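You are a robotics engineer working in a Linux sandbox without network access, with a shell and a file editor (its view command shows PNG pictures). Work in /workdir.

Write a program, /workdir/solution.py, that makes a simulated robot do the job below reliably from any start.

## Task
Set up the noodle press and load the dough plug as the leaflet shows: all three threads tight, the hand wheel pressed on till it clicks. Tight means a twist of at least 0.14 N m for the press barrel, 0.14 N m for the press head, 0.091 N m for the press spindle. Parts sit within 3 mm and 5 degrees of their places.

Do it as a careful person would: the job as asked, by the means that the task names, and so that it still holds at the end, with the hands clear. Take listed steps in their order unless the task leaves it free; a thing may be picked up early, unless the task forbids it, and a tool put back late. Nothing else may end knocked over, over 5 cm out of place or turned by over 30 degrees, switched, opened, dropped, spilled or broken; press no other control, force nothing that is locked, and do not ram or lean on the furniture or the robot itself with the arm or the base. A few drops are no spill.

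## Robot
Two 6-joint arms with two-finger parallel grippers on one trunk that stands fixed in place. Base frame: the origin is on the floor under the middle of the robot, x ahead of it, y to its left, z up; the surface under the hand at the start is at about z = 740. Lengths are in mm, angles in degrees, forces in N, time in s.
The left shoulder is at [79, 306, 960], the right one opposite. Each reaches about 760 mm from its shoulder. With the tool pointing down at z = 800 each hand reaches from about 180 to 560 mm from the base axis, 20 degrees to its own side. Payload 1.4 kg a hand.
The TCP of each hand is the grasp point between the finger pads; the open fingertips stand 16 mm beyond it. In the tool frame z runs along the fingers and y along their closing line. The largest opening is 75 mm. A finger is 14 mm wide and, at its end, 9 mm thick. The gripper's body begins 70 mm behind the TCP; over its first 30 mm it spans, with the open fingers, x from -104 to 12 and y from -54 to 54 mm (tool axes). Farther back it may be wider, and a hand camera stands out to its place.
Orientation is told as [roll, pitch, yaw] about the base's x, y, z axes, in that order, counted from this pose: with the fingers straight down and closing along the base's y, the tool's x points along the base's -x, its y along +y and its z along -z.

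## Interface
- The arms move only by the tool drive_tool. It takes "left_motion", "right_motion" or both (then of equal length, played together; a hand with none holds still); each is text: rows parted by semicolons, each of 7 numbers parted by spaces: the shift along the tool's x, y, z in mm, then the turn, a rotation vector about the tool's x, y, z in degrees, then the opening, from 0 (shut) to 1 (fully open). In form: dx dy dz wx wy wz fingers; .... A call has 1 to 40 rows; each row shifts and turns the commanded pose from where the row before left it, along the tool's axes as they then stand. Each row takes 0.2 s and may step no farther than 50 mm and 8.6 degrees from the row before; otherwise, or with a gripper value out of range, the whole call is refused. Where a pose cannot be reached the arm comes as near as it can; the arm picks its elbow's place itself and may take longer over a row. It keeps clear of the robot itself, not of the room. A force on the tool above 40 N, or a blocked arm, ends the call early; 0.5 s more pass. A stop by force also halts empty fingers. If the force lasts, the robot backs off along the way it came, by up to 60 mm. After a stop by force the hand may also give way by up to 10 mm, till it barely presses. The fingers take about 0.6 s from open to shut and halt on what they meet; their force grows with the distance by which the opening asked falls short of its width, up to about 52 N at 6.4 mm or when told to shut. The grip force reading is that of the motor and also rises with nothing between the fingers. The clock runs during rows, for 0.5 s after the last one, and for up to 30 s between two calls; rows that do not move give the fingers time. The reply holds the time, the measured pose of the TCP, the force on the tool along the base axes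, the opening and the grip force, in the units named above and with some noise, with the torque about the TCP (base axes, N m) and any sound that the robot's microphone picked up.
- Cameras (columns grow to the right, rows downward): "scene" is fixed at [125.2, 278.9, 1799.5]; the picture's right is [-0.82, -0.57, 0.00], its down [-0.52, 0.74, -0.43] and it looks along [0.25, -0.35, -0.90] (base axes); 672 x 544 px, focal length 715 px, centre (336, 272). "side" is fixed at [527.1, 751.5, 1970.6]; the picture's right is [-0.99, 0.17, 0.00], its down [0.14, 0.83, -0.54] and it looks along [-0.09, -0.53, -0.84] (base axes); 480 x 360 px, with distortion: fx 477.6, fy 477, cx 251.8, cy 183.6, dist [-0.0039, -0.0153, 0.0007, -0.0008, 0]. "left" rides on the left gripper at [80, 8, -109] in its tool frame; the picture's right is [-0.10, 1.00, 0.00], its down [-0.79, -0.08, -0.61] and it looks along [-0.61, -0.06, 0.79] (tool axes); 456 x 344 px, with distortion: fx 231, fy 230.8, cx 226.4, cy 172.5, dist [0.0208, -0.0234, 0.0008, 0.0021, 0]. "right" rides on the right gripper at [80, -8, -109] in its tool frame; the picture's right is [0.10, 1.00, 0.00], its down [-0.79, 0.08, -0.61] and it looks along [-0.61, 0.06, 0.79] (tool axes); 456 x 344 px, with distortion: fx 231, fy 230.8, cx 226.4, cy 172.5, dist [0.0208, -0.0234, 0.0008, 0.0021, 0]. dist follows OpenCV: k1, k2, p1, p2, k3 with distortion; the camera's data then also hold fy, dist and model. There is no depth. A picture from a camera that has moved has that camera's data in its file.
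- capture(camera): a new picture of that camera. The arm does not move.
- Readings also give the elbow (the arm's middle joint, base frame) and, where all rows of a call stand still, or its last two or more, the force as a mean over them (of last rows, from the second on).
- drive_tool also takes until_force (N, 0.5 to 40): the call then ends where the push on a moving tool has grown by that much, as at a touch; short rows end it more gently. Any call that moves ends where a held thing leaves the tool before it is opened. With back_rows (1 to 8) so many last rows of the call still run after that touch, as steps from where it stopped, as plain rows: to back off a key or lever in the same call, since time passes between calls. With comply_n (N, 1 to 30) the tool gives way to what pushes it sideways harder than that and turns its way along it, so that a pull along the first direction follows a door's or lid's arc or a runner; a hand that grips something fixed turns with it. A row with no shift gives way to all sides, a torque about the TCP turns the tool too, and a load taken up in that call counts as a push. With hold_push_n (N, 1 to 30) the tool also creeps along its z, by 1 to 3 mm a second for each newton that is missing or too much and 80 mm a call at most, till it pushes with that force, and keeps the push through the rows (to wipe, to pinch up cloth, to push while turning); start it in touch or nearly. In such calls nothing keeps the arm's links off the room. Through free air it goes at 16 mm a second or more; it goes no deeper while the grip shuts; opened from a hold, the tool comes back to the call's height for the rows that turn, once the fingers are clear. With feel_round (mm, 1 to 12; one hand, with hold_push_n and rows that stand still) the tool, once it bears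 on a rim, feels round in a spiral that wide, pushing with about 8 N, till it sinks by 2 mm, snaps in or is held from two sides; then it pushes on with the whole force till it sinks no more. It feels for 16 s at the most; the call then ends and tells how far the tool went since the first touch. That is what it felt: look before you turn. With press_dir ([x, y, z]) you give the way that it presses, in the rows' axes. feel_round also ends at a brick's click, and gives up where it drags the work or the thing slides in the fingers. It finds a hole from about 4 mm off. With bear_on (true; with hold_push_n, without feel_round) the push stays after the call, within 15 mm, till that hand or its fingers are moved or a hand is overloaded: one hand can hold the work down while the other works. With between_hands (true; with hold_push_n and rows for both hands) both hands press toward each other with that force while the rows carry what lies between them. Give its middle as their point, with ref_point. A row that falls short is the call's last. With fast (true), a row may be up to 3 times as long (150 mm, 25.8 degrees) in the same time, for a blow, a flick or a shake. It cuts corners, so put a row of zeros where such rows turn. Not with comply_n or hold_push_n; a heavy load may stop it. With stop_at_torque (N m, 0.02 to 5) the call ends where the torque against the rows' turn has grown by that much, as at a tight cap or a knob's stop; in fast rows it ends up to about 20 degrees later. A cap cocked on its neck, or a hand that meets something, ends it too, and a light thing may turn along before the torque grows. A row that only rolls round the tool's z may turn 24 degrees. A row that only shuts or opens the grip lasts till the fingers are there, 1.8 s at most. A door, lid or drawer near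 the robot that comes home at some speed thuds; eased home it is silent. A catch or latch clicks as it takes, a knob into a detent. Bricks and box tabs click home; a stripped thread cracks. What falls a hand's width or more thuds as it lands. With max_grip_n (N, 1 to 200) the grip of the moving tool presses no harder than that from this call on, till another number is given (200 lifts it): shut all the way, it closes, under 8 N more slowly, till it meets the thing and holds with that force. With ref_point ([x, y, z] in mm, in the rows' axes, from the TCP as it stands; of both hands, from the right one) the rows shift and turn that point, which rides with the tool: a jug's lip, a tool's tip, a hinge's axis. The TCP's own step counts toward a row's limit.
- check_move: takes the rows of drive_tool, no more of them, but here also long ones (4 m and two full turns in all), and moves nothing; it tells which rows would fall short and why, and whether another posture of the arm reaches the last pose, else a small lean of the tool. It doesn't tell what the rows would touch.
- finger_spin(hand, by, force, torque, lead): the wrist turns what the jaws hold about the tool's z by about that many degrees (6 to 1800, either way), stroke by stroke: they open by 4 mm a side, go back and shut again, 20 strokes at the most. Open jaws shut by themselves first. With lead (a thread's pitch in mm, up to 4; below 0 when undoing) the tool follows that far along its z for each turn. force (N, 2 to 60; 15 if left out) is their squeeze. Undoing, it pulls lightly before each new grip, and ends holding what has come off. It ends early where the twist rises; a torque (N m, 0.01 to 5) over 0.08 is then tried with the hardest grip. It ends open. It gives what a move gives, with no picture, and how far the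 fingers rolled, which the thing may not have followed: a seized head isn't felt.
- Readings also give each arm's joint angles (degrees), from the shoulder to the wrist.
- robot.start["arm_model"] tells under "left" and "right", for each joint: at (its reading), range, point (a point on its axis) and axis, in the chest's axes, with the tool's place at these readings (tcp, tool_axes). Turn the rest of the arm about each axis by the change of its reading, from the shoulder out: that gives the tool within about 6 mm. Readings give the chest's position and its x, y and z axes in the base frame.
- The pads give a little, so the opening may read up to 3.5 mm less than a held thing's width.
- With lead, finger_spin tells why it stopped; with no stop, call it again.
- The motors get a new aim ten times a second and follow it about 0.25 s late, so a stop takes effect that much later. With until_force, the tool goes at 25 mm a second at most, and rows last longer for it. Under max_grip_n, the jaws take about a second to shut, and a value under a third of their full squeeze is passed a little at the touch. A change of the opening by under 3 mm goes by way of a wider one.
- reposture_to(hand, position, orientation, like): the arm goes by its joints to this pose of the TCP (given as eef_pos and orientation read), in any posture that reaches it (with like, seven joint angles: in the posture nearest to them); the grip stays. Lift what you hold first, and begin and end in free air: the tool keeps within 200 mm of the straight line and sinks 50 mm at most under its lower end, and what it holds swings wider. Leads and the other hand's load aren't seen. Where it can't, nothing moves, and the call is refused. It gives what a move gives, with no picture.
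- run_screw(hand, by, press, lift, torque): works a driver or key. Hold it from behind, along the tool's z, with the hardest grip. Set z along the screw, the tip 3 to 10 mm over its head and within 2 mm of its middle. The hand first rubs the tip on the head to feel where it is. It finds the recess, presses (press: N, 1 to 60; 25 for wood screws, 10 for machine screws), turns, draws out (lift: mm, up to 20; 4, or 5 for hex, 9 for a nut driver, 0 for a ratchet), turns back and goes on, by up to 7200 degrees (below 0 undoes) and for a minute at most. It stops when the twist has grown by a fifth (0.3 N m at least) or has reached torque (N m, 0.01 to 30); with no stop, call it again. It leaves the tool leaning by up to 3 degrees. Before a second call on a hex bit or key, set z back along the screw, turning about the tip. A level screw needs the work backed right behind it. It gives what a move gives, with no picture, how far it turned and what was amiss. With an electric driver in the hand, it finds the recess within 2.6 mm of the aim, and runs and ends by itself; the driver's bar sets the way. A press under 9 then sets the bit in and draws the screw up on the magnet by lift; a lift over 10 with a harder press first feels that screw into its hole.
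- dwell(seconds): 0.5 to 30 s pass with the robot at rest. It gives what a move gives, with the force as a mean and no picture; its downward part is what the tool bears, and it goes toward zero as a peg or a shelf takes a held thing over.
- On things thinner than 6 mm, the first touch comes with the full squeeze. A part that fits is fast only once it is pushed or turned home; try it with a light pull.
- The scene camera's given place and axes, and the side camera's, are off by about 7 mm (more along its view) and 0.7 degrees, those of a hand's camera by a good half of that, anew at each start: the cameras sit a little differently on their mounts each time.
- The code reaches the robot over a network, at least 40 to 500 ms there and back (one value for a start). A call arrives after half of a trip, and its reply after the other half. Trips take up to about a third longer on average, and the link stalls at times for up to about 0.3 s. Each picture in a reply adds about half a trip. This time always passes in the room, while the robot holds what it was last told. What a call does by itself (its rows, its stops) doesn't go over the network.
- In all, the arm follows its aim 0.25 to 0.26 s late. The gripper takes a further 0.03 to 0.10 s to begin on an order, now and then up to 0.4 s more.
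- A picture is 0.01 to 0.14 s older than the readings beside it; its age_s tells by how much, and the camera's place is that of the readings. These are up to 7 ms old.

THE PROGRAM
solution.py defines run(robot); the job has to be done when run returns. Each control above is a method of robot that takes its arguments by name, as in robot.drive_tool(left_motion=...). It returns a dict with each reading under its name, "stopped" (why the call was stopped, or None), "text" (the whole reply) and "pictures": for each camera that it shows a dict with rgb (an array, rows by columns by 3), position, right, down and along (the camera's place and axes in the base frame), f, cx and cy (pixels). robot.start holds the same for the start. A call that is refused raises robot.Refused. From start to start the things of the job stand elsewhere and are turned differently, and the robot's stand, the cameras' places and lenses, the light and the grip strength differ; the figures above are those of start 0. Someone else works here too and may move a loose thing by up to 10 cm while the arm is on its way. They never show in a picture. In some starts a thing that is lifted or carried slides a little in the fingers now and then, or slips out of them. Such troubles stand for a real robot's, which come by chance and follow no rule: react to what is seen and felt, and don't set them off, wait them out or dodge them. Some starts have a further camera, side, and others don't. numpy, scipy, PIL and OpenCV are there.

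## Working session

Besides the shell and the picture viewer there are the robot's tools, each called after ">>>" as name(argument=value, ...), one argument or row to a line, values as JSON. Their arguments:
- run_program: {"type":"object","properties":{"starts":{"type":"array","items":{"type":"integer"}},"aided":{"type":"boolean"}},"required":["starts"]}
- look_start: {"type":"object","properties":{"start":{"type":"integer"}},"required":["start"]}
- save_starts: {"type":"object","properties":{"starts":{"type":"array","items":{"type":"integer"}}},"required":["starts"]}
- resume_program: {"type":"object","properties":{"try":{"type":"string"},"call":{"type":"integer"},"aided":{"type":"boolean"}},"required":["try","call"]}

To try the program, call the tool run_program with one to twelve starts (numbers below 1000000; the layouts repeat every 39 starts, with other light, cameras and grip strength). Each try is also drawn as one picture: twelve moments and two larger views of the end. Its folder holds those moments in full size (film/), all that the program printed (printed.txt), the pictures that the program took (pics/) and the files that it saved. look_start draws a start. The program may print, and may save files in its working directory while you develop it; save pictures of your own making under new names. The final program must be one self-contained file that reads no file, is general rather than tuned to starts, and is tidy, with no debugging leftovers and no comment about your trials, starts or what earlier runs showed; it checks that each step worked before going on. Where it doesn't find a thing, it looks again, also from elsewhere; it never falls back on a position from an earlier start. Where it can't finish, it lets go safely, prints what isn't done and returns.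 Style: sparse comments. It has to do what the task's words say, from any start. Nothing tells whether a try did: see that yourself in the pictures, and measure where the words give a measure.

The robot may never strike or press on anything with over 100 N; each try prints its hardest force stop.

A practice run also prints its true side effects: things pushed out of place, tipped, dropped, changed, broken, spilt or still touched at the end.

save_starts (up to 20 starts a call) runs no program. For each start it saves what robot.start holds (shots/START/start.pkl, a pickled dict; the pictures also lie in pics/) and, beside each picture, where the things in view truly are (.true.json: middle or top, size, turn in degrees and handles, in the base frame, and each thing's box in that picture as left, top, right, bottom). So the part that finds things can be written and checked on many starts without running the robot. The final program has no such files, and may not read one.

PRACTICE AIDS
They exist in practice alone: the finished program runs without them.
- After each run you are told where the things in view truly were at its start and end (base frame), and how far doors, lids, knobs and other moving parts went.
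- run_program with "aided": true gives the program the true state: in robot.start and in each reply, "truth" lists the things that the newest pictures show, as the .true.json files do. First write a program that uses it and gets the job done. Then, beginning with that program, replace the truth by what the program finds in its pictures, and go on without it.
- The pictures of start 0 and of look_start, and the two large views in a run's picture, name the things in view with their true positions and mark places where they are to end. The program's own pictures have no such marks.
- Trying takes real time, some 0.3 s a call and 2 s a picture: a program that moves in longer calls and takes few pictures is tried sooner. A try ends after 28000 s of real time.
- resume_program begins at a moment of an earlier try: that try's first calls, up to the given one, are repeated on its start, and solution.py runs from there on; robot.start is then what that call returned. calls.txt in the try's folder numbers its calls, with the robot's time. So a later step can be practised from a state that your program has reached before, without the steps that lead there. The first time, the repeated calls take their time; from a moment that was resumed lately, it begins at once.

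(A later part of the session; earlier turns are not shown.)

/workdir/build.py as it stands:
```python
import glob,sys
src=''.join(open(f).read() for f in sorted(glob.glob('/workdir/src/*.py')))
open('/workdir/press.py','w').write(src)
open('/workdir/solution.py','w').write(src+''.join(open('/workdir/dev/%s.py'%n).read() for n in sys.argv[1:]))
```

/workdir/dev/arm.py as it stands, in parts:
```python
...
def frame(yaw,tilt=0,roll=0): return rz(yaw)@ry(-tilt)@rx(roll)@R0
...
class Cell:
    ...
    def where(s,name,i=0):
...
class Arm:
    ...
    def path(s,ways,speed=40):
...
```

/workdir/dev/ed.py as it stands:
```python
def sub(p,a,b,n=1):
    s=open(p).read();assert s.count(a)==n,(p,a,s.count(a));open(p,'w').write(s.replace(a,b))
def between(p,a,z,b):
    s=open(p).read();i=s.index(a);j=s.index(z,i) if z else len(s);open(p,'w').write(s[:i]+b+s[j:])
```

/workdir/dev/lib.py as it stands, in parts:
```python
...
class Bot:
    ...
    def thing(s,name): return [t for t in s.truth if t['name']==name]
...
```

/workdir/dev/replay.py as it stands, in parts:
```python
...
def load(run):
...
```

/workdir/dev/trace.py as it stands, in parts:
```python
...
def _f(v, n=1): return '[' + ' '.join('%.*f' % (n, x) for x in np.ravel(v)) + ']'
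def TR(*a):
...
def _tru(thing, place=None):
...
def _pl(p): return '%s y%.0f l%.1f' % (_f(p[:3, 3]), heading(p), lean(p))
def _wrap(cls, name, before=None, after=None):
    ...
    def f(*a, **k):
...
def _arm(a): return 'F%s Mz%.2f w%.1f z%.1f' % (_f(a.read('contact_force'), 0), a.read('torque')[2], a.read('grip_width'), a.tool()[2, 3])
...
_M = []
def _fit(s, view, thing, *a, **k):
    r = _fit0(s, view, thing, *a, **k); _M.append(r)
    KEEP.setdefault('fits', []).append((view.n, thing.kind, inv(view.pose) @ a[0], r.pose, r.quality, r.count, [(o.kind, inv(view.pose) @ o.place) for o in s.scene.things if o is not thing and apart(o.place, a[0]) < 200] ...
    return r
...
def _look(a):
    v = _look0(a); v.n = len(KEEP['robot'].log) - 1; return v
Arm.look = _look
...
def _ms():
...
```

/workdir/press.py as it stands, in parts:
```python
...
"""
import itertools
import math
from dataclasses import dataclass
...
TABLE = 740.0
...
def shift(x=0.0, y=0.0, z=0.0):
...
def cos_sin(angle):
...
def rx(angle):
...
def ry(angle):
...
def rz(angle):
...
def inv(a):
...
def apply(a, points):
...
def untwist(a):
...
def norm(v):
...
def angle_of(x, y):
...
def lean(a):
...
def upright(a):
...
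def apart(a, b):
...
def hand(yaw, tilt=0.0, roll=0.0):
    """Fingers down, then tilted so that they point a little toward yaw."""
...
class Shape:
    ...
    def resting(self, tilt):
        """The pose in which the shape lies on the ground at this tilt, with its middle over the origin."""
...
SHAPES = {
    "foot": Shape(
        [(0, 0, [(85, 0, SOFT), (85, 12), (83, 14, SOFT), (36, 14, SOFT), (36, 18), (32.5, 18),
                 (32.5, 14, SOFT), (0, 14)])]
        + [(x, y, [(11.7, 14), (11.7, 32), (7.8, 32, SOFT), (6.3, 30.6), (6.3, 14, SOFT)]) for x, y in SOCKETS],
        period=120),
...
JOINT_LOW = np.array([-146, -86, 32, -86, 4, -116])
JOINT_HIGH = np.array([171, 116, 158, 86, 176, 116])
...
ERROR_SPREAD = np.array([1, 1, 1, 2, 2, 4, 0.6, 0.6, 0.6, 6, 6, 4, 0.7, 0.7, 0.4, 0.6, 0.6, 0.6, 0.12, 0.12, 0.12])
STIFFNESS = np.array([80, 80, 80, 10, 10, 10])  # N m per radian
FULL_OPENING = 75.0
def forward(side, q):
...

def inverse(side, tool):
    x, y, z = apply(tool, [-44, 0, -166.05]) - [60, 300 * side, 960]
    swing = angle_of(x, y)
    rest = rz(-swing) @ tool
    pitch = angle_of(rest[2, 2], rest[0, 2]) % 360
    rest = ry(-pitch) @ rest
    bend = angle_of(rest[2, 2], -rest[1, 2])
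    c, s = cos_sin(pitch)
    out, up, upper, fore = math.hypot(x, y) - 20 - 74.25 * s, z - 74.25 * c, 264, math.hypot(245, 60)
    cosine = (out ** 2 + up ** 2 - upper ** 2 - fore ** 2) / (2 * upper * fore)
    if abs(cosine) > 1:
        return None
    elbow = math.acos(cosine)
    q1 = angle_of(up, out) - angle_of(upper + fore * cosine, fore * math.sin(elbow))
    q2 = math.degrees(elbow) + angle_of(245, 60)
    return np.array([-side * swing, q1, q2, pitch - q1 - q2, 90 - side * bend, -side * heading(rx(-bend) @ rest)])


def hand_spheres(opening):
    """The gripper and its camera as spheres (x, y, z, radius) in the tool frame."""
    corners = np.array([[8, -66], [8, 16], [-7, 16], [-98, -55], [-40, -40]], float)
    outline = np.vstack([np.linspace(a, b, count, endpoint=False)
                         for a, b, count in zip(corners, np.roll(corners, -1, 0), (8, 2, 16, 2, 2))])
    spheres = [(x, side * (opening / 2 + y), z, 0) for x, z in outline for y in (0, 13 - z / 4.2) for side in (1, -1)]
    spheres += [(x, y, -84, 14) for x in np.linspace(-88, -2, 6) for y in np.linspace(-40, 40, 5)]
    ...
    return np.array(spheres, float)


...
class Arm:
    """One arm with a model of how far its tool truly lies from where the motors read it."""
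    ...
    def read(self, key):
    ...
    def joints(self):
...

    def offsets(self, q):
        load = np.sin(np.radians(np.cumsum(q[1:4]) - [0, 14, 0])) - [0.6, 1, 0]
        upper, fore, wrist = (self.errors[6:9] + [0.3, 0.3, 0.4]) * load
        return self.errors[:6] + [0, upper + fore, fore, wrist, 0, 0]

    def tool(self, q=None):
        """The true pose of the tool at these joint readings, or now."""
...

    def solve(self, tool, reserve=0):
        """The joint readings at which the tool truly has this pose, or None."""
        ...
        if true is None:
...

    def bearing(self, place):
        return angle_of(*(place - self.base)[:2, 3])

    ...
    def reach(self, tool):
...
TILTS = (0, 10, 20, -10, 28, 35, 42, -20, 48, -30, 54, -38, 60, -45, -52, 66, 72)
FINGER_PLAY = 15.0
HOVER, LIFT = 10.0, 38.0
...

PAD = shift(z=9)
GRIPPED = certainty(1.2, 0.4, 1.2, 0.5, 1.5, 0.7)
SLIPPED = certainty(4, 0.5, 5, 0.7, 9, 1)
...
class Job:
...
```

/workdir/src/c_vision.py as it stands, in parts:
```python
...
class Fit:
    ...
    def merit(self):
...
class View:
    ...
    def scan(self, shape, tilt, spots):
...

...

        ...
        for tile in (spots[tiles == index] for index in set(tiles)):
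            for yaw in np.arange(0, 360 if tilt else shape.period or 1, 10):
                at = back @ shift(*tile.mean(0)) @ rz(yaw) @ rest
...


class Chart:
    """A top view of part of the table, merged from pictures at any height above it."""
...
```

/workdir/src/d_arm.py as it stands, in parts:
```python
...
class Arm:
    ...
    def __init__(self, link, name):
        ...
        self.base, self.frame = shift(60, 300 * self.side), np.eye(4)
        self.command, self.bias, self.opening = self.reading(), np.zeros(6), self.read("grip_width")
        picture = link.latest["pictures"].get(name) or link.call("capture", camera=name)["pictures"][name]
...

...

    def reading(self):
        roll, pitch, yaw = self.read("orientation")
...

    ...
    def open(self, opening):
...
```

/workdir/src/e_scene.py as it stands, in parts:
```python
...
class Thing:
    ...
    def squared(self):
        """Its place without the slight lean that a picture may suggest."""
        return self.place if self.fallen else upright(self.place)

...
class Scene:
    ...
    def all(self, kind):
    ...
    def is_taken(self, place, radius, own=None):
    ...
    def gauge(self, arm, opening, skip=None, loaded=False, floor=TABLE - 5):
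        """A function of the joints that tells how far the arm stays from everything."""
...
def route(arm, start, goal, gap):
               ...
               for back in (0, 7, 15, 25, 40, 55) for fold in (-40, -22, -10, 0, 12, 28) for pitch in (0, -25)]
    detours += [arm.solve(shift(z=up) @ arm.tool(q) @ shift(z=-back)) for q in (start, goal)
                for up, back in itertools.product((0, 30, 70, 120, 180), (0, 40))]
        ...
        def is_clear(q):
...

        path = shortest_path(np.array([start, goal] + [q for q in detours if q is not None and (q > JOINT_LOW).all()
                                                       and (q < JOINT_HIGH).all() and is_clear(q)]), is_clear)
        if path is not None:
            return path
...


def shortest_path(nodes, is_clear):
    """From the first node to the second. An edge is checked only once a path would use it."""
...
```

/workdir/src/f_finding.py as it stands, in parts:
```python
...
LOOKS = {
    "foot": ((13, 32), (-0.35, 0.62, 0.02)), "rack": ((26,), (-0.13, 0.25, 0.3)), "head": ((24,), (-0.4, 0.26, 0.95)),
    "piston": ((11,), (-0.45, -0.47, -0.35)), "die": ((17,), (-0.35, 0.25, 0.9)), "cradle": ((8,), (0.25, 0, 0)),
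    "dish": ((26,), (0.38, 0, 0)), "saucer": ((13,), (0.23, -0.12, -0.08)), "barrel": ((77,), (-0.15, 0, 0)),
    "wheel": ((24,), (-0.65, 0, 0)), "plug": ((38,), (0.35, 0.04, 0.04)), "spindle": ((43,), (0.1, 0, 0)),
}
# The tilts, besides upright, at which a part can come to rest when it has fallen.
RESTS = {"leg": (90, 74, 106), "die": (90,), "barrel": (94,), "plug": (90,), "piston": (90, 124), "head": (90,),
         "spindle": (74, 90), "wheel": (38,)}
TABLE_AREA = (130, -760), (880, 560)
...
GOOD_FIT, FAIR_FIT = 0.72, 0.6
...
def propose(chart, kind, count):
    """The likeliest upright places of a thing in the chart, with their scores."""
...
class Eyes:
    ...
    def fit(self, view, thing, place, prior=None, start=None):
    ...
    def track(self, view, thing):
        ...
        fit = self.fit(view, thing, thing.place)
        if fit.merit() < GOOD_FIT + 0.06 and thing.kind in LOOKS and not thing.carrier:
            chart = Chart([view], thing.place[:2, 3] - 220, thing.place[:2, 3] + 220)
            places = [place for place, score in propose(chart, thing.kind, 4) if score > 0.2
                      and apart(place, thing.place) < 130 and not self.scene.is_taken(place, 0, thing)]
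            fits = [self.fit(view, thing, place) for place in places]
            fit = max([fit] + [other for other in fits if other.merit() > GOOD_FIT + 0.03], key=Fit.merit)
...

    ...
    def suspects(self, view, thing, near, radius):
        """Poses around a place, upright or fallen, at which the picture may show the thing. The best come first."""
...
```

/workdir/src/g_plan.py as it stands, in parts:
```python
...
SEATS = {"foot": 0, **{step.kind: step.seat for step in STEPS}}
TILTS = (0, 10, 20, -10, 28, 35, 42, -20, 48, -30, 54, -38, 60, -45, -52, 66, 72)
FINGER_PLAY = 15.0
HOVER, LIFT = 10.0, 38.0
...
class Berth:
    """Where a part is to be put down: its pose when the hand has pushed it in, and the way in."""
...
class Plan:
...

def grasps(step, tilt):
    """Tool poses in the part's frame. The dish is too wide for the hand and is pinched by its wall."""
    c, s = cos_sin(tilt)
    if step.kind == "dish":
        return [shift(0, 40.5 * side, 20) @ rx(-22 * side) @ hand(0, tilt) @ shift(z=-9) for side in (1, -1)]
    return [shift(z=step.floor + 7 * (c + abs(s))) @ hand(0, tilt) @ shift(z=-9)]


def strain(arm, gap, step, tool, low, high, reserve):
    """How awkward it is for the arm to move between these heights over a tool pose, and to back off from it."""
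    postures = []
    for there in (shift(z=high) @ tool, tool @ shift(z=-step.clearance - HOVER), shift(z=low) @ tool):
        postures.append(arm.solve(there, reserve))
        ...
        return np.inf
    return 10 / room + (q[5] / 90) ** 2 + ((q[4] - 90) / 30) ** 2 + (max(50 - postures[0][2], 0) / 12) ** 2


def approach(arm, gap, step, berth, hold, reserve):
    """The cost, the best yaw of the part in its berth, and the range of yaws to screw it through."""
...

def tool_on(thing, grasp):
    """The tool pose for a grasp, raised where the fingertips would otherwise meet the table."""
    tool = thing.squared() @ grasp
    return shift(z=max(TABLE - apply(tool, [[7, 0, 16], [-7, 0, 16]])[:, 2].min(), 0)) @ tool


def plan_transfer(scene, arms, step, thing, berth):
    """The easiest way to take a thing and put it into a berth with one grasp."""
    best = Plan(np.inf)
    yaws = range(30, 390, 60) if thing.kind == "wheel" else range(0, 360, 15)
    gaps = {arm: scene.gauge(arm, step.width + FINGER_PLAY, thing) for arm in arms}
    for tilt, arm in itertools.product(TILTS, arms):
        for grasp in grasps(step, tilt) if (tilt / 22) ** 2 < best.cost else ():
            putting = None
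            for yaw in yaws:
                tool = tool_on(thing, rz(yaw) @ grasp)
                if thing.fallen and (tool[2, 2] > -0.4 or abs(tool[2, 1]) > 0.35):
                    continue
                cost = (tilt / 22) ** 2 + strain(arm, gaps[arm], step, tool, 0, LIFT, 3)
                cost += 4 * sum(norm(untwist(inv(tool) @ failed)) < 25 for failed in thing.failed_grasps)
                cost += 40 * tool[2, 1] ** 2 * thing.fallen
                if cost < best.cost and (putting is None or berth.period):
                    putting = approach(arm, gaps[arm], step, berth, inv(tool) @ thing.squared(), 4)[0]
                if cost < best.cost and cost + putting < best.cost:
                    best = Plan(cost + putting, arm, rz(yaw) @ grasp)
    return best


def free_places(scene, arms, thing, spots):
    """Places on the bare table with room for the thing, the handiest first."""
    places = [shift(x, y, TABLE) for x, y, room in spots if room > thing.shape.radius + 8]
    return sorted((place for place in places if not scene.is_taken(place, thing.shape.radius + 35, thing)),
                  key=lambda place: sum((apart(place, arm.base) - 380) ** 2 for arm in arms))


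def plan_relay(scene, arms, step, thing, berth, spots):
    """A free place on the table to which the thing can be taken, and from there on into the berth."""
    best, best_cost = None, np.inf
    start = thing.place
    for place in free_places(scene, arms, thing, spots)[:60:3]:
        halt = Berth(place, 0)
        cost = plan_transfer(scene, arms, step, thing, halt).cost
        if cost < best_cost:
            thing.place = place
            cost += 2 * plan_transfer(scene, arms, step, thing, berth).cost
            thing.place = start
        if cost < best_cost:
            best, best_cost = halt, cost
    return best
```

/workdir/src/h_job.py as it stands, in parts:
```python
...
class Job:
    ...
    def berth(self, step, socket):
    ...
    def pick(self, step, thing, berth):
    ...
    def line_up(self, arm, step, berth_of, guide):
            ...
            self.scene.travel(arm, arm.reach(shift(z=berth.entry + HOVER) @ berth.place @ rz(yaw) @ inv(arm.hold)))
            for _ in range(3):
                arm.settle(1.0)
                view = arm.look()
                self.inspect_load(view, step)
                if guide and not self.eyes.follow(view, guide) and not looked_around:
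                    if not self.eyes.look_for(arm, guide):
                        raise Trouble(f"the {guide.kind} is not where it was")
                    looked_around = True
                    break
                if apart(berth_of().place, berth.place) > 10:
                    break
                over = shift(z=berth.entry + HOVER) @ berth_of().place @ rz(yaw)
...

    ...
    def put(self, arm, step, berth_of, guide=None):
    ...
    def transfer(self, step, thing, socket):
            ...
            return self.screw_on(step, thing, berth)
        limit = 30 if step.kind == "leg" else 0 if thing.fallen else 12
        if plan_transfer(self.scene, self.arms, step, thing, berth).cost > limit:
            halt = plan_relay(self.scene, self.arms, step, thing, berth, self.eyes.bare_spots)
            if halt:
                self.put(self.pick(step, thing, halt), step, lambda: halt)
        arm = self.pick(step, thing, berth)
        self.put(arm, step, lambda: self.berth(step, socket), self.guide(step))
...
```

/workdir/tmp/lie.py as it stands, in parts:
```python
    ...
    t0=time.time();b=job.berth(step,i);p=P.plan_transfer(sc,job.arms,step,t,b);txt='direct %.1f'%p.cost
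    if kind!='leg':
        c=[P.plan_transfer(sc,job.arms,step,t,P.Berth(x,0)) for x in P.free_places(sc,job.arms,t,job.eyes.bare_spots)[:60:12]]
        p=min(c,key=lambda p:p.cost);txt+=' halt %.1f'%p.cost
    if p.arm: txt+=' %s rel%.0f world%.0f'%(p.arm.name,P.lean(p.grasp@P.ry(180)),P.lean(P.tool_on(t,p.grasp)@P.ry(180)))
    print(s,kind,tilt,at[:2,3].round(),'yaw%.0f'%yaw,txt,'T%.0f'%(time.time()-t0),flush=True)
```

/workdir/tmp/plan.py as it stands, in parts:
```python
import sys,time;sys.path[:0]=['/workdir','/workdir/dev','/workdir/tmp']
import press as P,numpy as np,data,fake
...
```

```bash
cd /workdir; cat > tmp/e.py <<'E'
import sys;sys.path.insert(0,'dev')
from ed import *
p='src/g_plan.py'
sub(p,'TILTS = (0, 10, 20, -10, 28, 35, 42, -20, 48, -30, 54, -38, 60, -45, -52, 66, 72)','TILTS = (0, 10, 20, -10, 28, 35, 42, -20, 48, -30, 54, 60)\nFALLEN_TILTS = tuple(range(-138, 139, 6))')
between(p,'def grasps(','def strain','''def grasps(step, tilt):
    """Tool poses in the part's frame. The dish is too wide for the hand and is pinched by its wall."""
    if step.kind == "dish":
        return [shift(0, 40.5 * side, 20) @ rx(-22 * side) @ hand(0, tilt) @ shift(z=-9) for side in (1, -1)]
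    grasp = shift(z=step.floor + 7 * np.abs(cos_sin(tilt)).sum()) @ hand(0, tilt) @ shift(z=-9)
    points = apply(grasp, hand_spheres(step.width)[:, :3])
    meets_flange = any(((norm(points[:, :2]) < r + 1) & (points[:, 2] > low - 1) & (points[:, 2] < high + 0.5)).any()
                       for _, _, r, low, high in SHAPES[step.kind].posts if r > step.width / 2 + 2.5)
    return [] if meets_flange else [grasp]


''')
sub(p,'''    return 10 / room + (q[5] / 90) ** 2 + ((q[4] - 90) / 30) ** 2 + (max(50 - postures[0][2], 0) / 12) ** 2''',
'''    return 10 / room + norm([lean(tool @ ry(180)) / 31, q[5] / 90, (q[4] - 90) / 30,
                             max(50 - postures[0][2], 0) / 12]) ** 2''')
between(p,'def tool_on','def free_places','''def tool_on(thing, grasp):
    """The tool pose for a grasp, raised where the fingertips would otherwise meet the table."""
    tool = thing.squared() @ grasp
    return shift(z=max(TABLE - apply(tool, [[7, 0, 16], [-7, 0, 16]])[:, 2].min(), 0)) @ tool


def plan_transfer(scene, arms, step, thing, berth):
    """The easiest way to take a thing and put it into a berth with one grasp."""
    best = Plan(np.inf)
    yaws = range(30, 390, 60) if thing.kind == "wheel" else range(0, 360, 15)
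    gaps = {arm: scene.gauge(arm, step.width + FINGER_PLAY, thing) for arm in arms}
    for tilt, arm in itertools.product(FALLEN_TILTS if thing.fallen else TILTS, arms):
        for grasp in grasps(step, tilt) if thing.fallen or (tilt / 22) ** 2 < best.cost else ():
            putting = None
            for yaw in yaws:
                tool = tool_on(thing, rz(yaw) @ grasp)
                if thing.fallen and (tool[2, 2] > -0.4 or abs(tool[2, 1]) > (0.35 if thing.shape.period else 0.1)):
                    continue
                cost = strain(arm, gaps[arm], step, tool, 0, LIFT, 3)
                cost += 4 * sum(norm(untwist(inv(tool) @ failed)) < 25 for failed in thing.failed_grasps)
                if cost < best.cost and (putting is None or berth.period):
                    putting = approach(arm, gaps[arm], step, berth, inv(tool) @ thing.squared(), 4)[0]
                if cost < best.cost and cost + putting < best.cost:
                    best = Plan(cost + putting, arm, rz(yaw) @ grasp)
    return best


''')
between(p,'def free_places',None,'''def free_places(scene, arms, thing, spots):
    """Places on the bare table with room for the thing, the handiest first."""
    radius = max(thing.shape.radius, thing.shape.height / 2)
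    places = [shift(x, y, TABLE) for x, y, room in spots if room > radius + 8]
    return sorted((place for place in places if not scene.is_taken(place, radius + 35, thing)),
                  key=lambda place: sum((apart(place, arm.base) - 380) ** 2 for arm in arms))


def plan_relay(scene, arms, step, thing, berth, spots):
    """A halt on the table on the thing's way: upright, or else lying so that it can be stood up."""
    def cost(start, goal):
        place, thing.place = thing.place, start
        result = plan_transfer(scene, arms, step, thing, goal).cost
        thing.place = place
        return result

    places, best, best_cost = free_places(scene, arms, thing, spots)[:90:3], None, 40
    for index, place in enumerate(places):
        halt = Berth(place, 0)
        total = cost(thing.place, halt)
        if total < best_cost:
            total += 2 * cost(place, berth)
        if total < best_cost:
            best, best_cost = halt, total
        if best_cost < 6 + index:
            break
    if best or not thing.fallen:
        return best
    for index, (place, yaw) in enumerate(itertools.product(places, range(0, 360, 30))):
        halt = Berth(place @ rz(yaw) @ thing.shape.resting(RESTS[thing.kind][0]), 0)
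        total = 2 * min(cost(halt.place, Berth(other, 0)) for other in (place, *places[:6:3]))
        if total < best_cost:
            total += cost(thing.place, halt)
        if total < best_cost:
            best, best_cost = halt, total
        if best_cost < 18 + index / 4:
            break
    return best


''')
p='src/e_scene.py'
sub(p,'''        """Its place without the slight lean that a picture may suggest."""
        return self.place if self.fallen else upright(self.place)''','''        """Its place without the slight lean, or the turn about its own axis, that a picture may suggest."""
        if not self.fallen:
            return upright(self.place)
        if self.shape.period:
            return self.place
        return shift(*self.place[:3, 3]) @ rz(angle_of(*self.place[:2, 2])) @ ry(lean(self.place))''')
p='src/f_finding.py'
sub(p,'''"barrel": (94,), "plug": (90,), "piston": (90, 124), "head": (90,),
         "spindle": (74, 90), "wheel": (38,)}''','''"barrel": (94, 180), "plug": (90,), "piston": (90, 124),
         "head": (90, 151, 180), "spindle": (90, 74), "wheel": (38,)}''')
sub(p,'''        if fit.merit() < GOOD_FIT + 0.06 and thing.kind in LOOKS and not thing.carrier:
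            chart = Chart([view], thing.place[:2, 3] - 220, thing.place[:2, 3] + 220)
            places = [place for place, score in propose(chart, thing.kind, 4) if score > 0.2
                      and apart(place, thing.place) < 130 and not self.scene.is_taken(place, 0, thing)]
''','''        if fit.merit() < GOOD_FIT + 0.06 and not thing.carrier:
            if thing.fallen or thing.kind not in LOOKS:
                places = self.suspects(view, thing, thing.place @ shift(z=thing.shape.height / 2), 50)[:1]
            else:
                chart = Chart([view], thing.place[:2, 3] - 220, thing.place[:2, 3] + 220)
                places = [place for place, score in propose(chart, thing.kind, 4) if score > 0.2
                          and apart(place, thing.place) < 130 and not self.scene.is_taken(place, 0, thing)]
''')
sub('src/c_vision.py','np.arange(0, 360 if tilt else shape.period or 1, 10)','np.arange(0, 360 if tilt % 180 else shape.period or 1, 10)')
p='src/h_job.py'
sub(p,'''        limit = 30 if step.kind == "leg" else 0 if thing.fallen else 12
        if plan_transfer(self.scene, self.arms, step, thing, berth).cost > limit:
            halt = plan_relay(self.scene, self.arms, step, thing, berth, self.eyes.bare_spots)
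            if halt:
                self.put(self.pick(step, thing, halt), step, lambda: halt)
''','''        for _ in range(3):
            limit = 25 if step.kind == "leg" else 0 if thing.fallen and step.pitch else 12
            if plan_transfer(self.scene, self.arms, step, thing, berth).cost < limit:
                break
            halt = plan_relay(self.scene, self.arms, step, thing, berth, self.eyes.bare_spots)
            if not halt:
                break
            self.put(self.pick(step, thing, halt), step, lambda: halt)
            if not thing.fallen:
                break
''')
sub('tmp/lie.py','''    if kind!='leg':
        c=[P.plan_transfer(sc,job.arms,step,t,P.Berth(x,0)) for x in P.free_places(sc,job.arms,t,job.eyes.bare_spots)[:60:12]]
        p=min(c,key=lambda p:p.cost);txt+=' halt %.1f'%p.cost
    if p.arm: txt+=' %s rel%.0f world%.0f'%(p.arm.name,P.lean(p.grasp@P.ry(180)),P.lean(P.tool_on(t,p.grasp)@P.ry(180)))
''','''    def d(p): return ' %s%.1f rel%.0f w%.0f'%(p.arm.name[0],p.cost,P.lean(p.grasp@P.ry(180)),P.lean(P.tool_on(t,p.grasp)@P.ry(180))) if p.arm else ' NONE'
    for _ in range(3):
        if P.plan_transfer(sc,job.arms,step,t,b).cost<(25 if kind=='leg' else 0 if t.fallen and step.pitch else 12): break
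        h=P.plan_relay(sc,job.arms,step,t,b,job.eyes.bare_spots)
        if not h: break
        txt+=d(P.plan_transfer(sc,job.arms,step,t,h))+' ->%.0f'%P.lean(h.place);t.place=h.place
        if not t.fallen: break
    txt+=d(P.plan_transfer(sc,job.arms,step,t,b))
''')
E
python tmp/e.py; python build.py; timeout 560 python tmp/lie.py 1 30 > tmp/p0.txt & timeout 560 python tmp/lie.py 2 30 > tmp/p1.txt; wait; sort -k2,2 tmp/p0.txt tmp/p1.txt
```

```text
28 barrel 180 [ 538. -129.] yaw156 direct inf r12.1 rel138 w42 ->94 l7.6 rel48 w46 ->0 r1.8 rel0 w0 T121
32 barrel 94 [ 355. -441.] yaw216 direct inf r12.2 rel60 w34 ->0 r1.8 rel0 w0 T16
37 barrel 94 [501. -80.] yaw232 direct inf r9.1 rel42 w52 ->0 l2.1 rel10 w10 T24
9 barrel 180 [ 504. -352.] yaw198 direct inf r8.7 rel138 w42 ->94 l8.2 rel42 w52 ->0 r1.9 rel10 w10 T135
27 die 90 [ 226. -406.] yaw333 direct inf r1.5 rel78 w12 ->90 l10.4 rel42 w48 T38
26 head 180 [ 513. -360.] yaw246 direct inf r13.5 rel138 w42 ->90 l9.6 rel36 w54 ->0 r3.0 rel10 w10 T246
18 plug 90 [ 715. -332.] yaw342 direct inf NONE T339
8 plug 90 [ 238. -363.] yaw38 direct 7.0 r7.0 rel60 w30 T2
16 spindle 90 [ 561. -159.] yaw184 direct inf r4.0 rel78 w12 ->90 l7.9 rel48 w42 ->0 r3.1 rel20 w20 T106
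11 wheel 38 [ 507. -168.] yaw99 direct 3.6 r3.6 rel30 w18 T3
```

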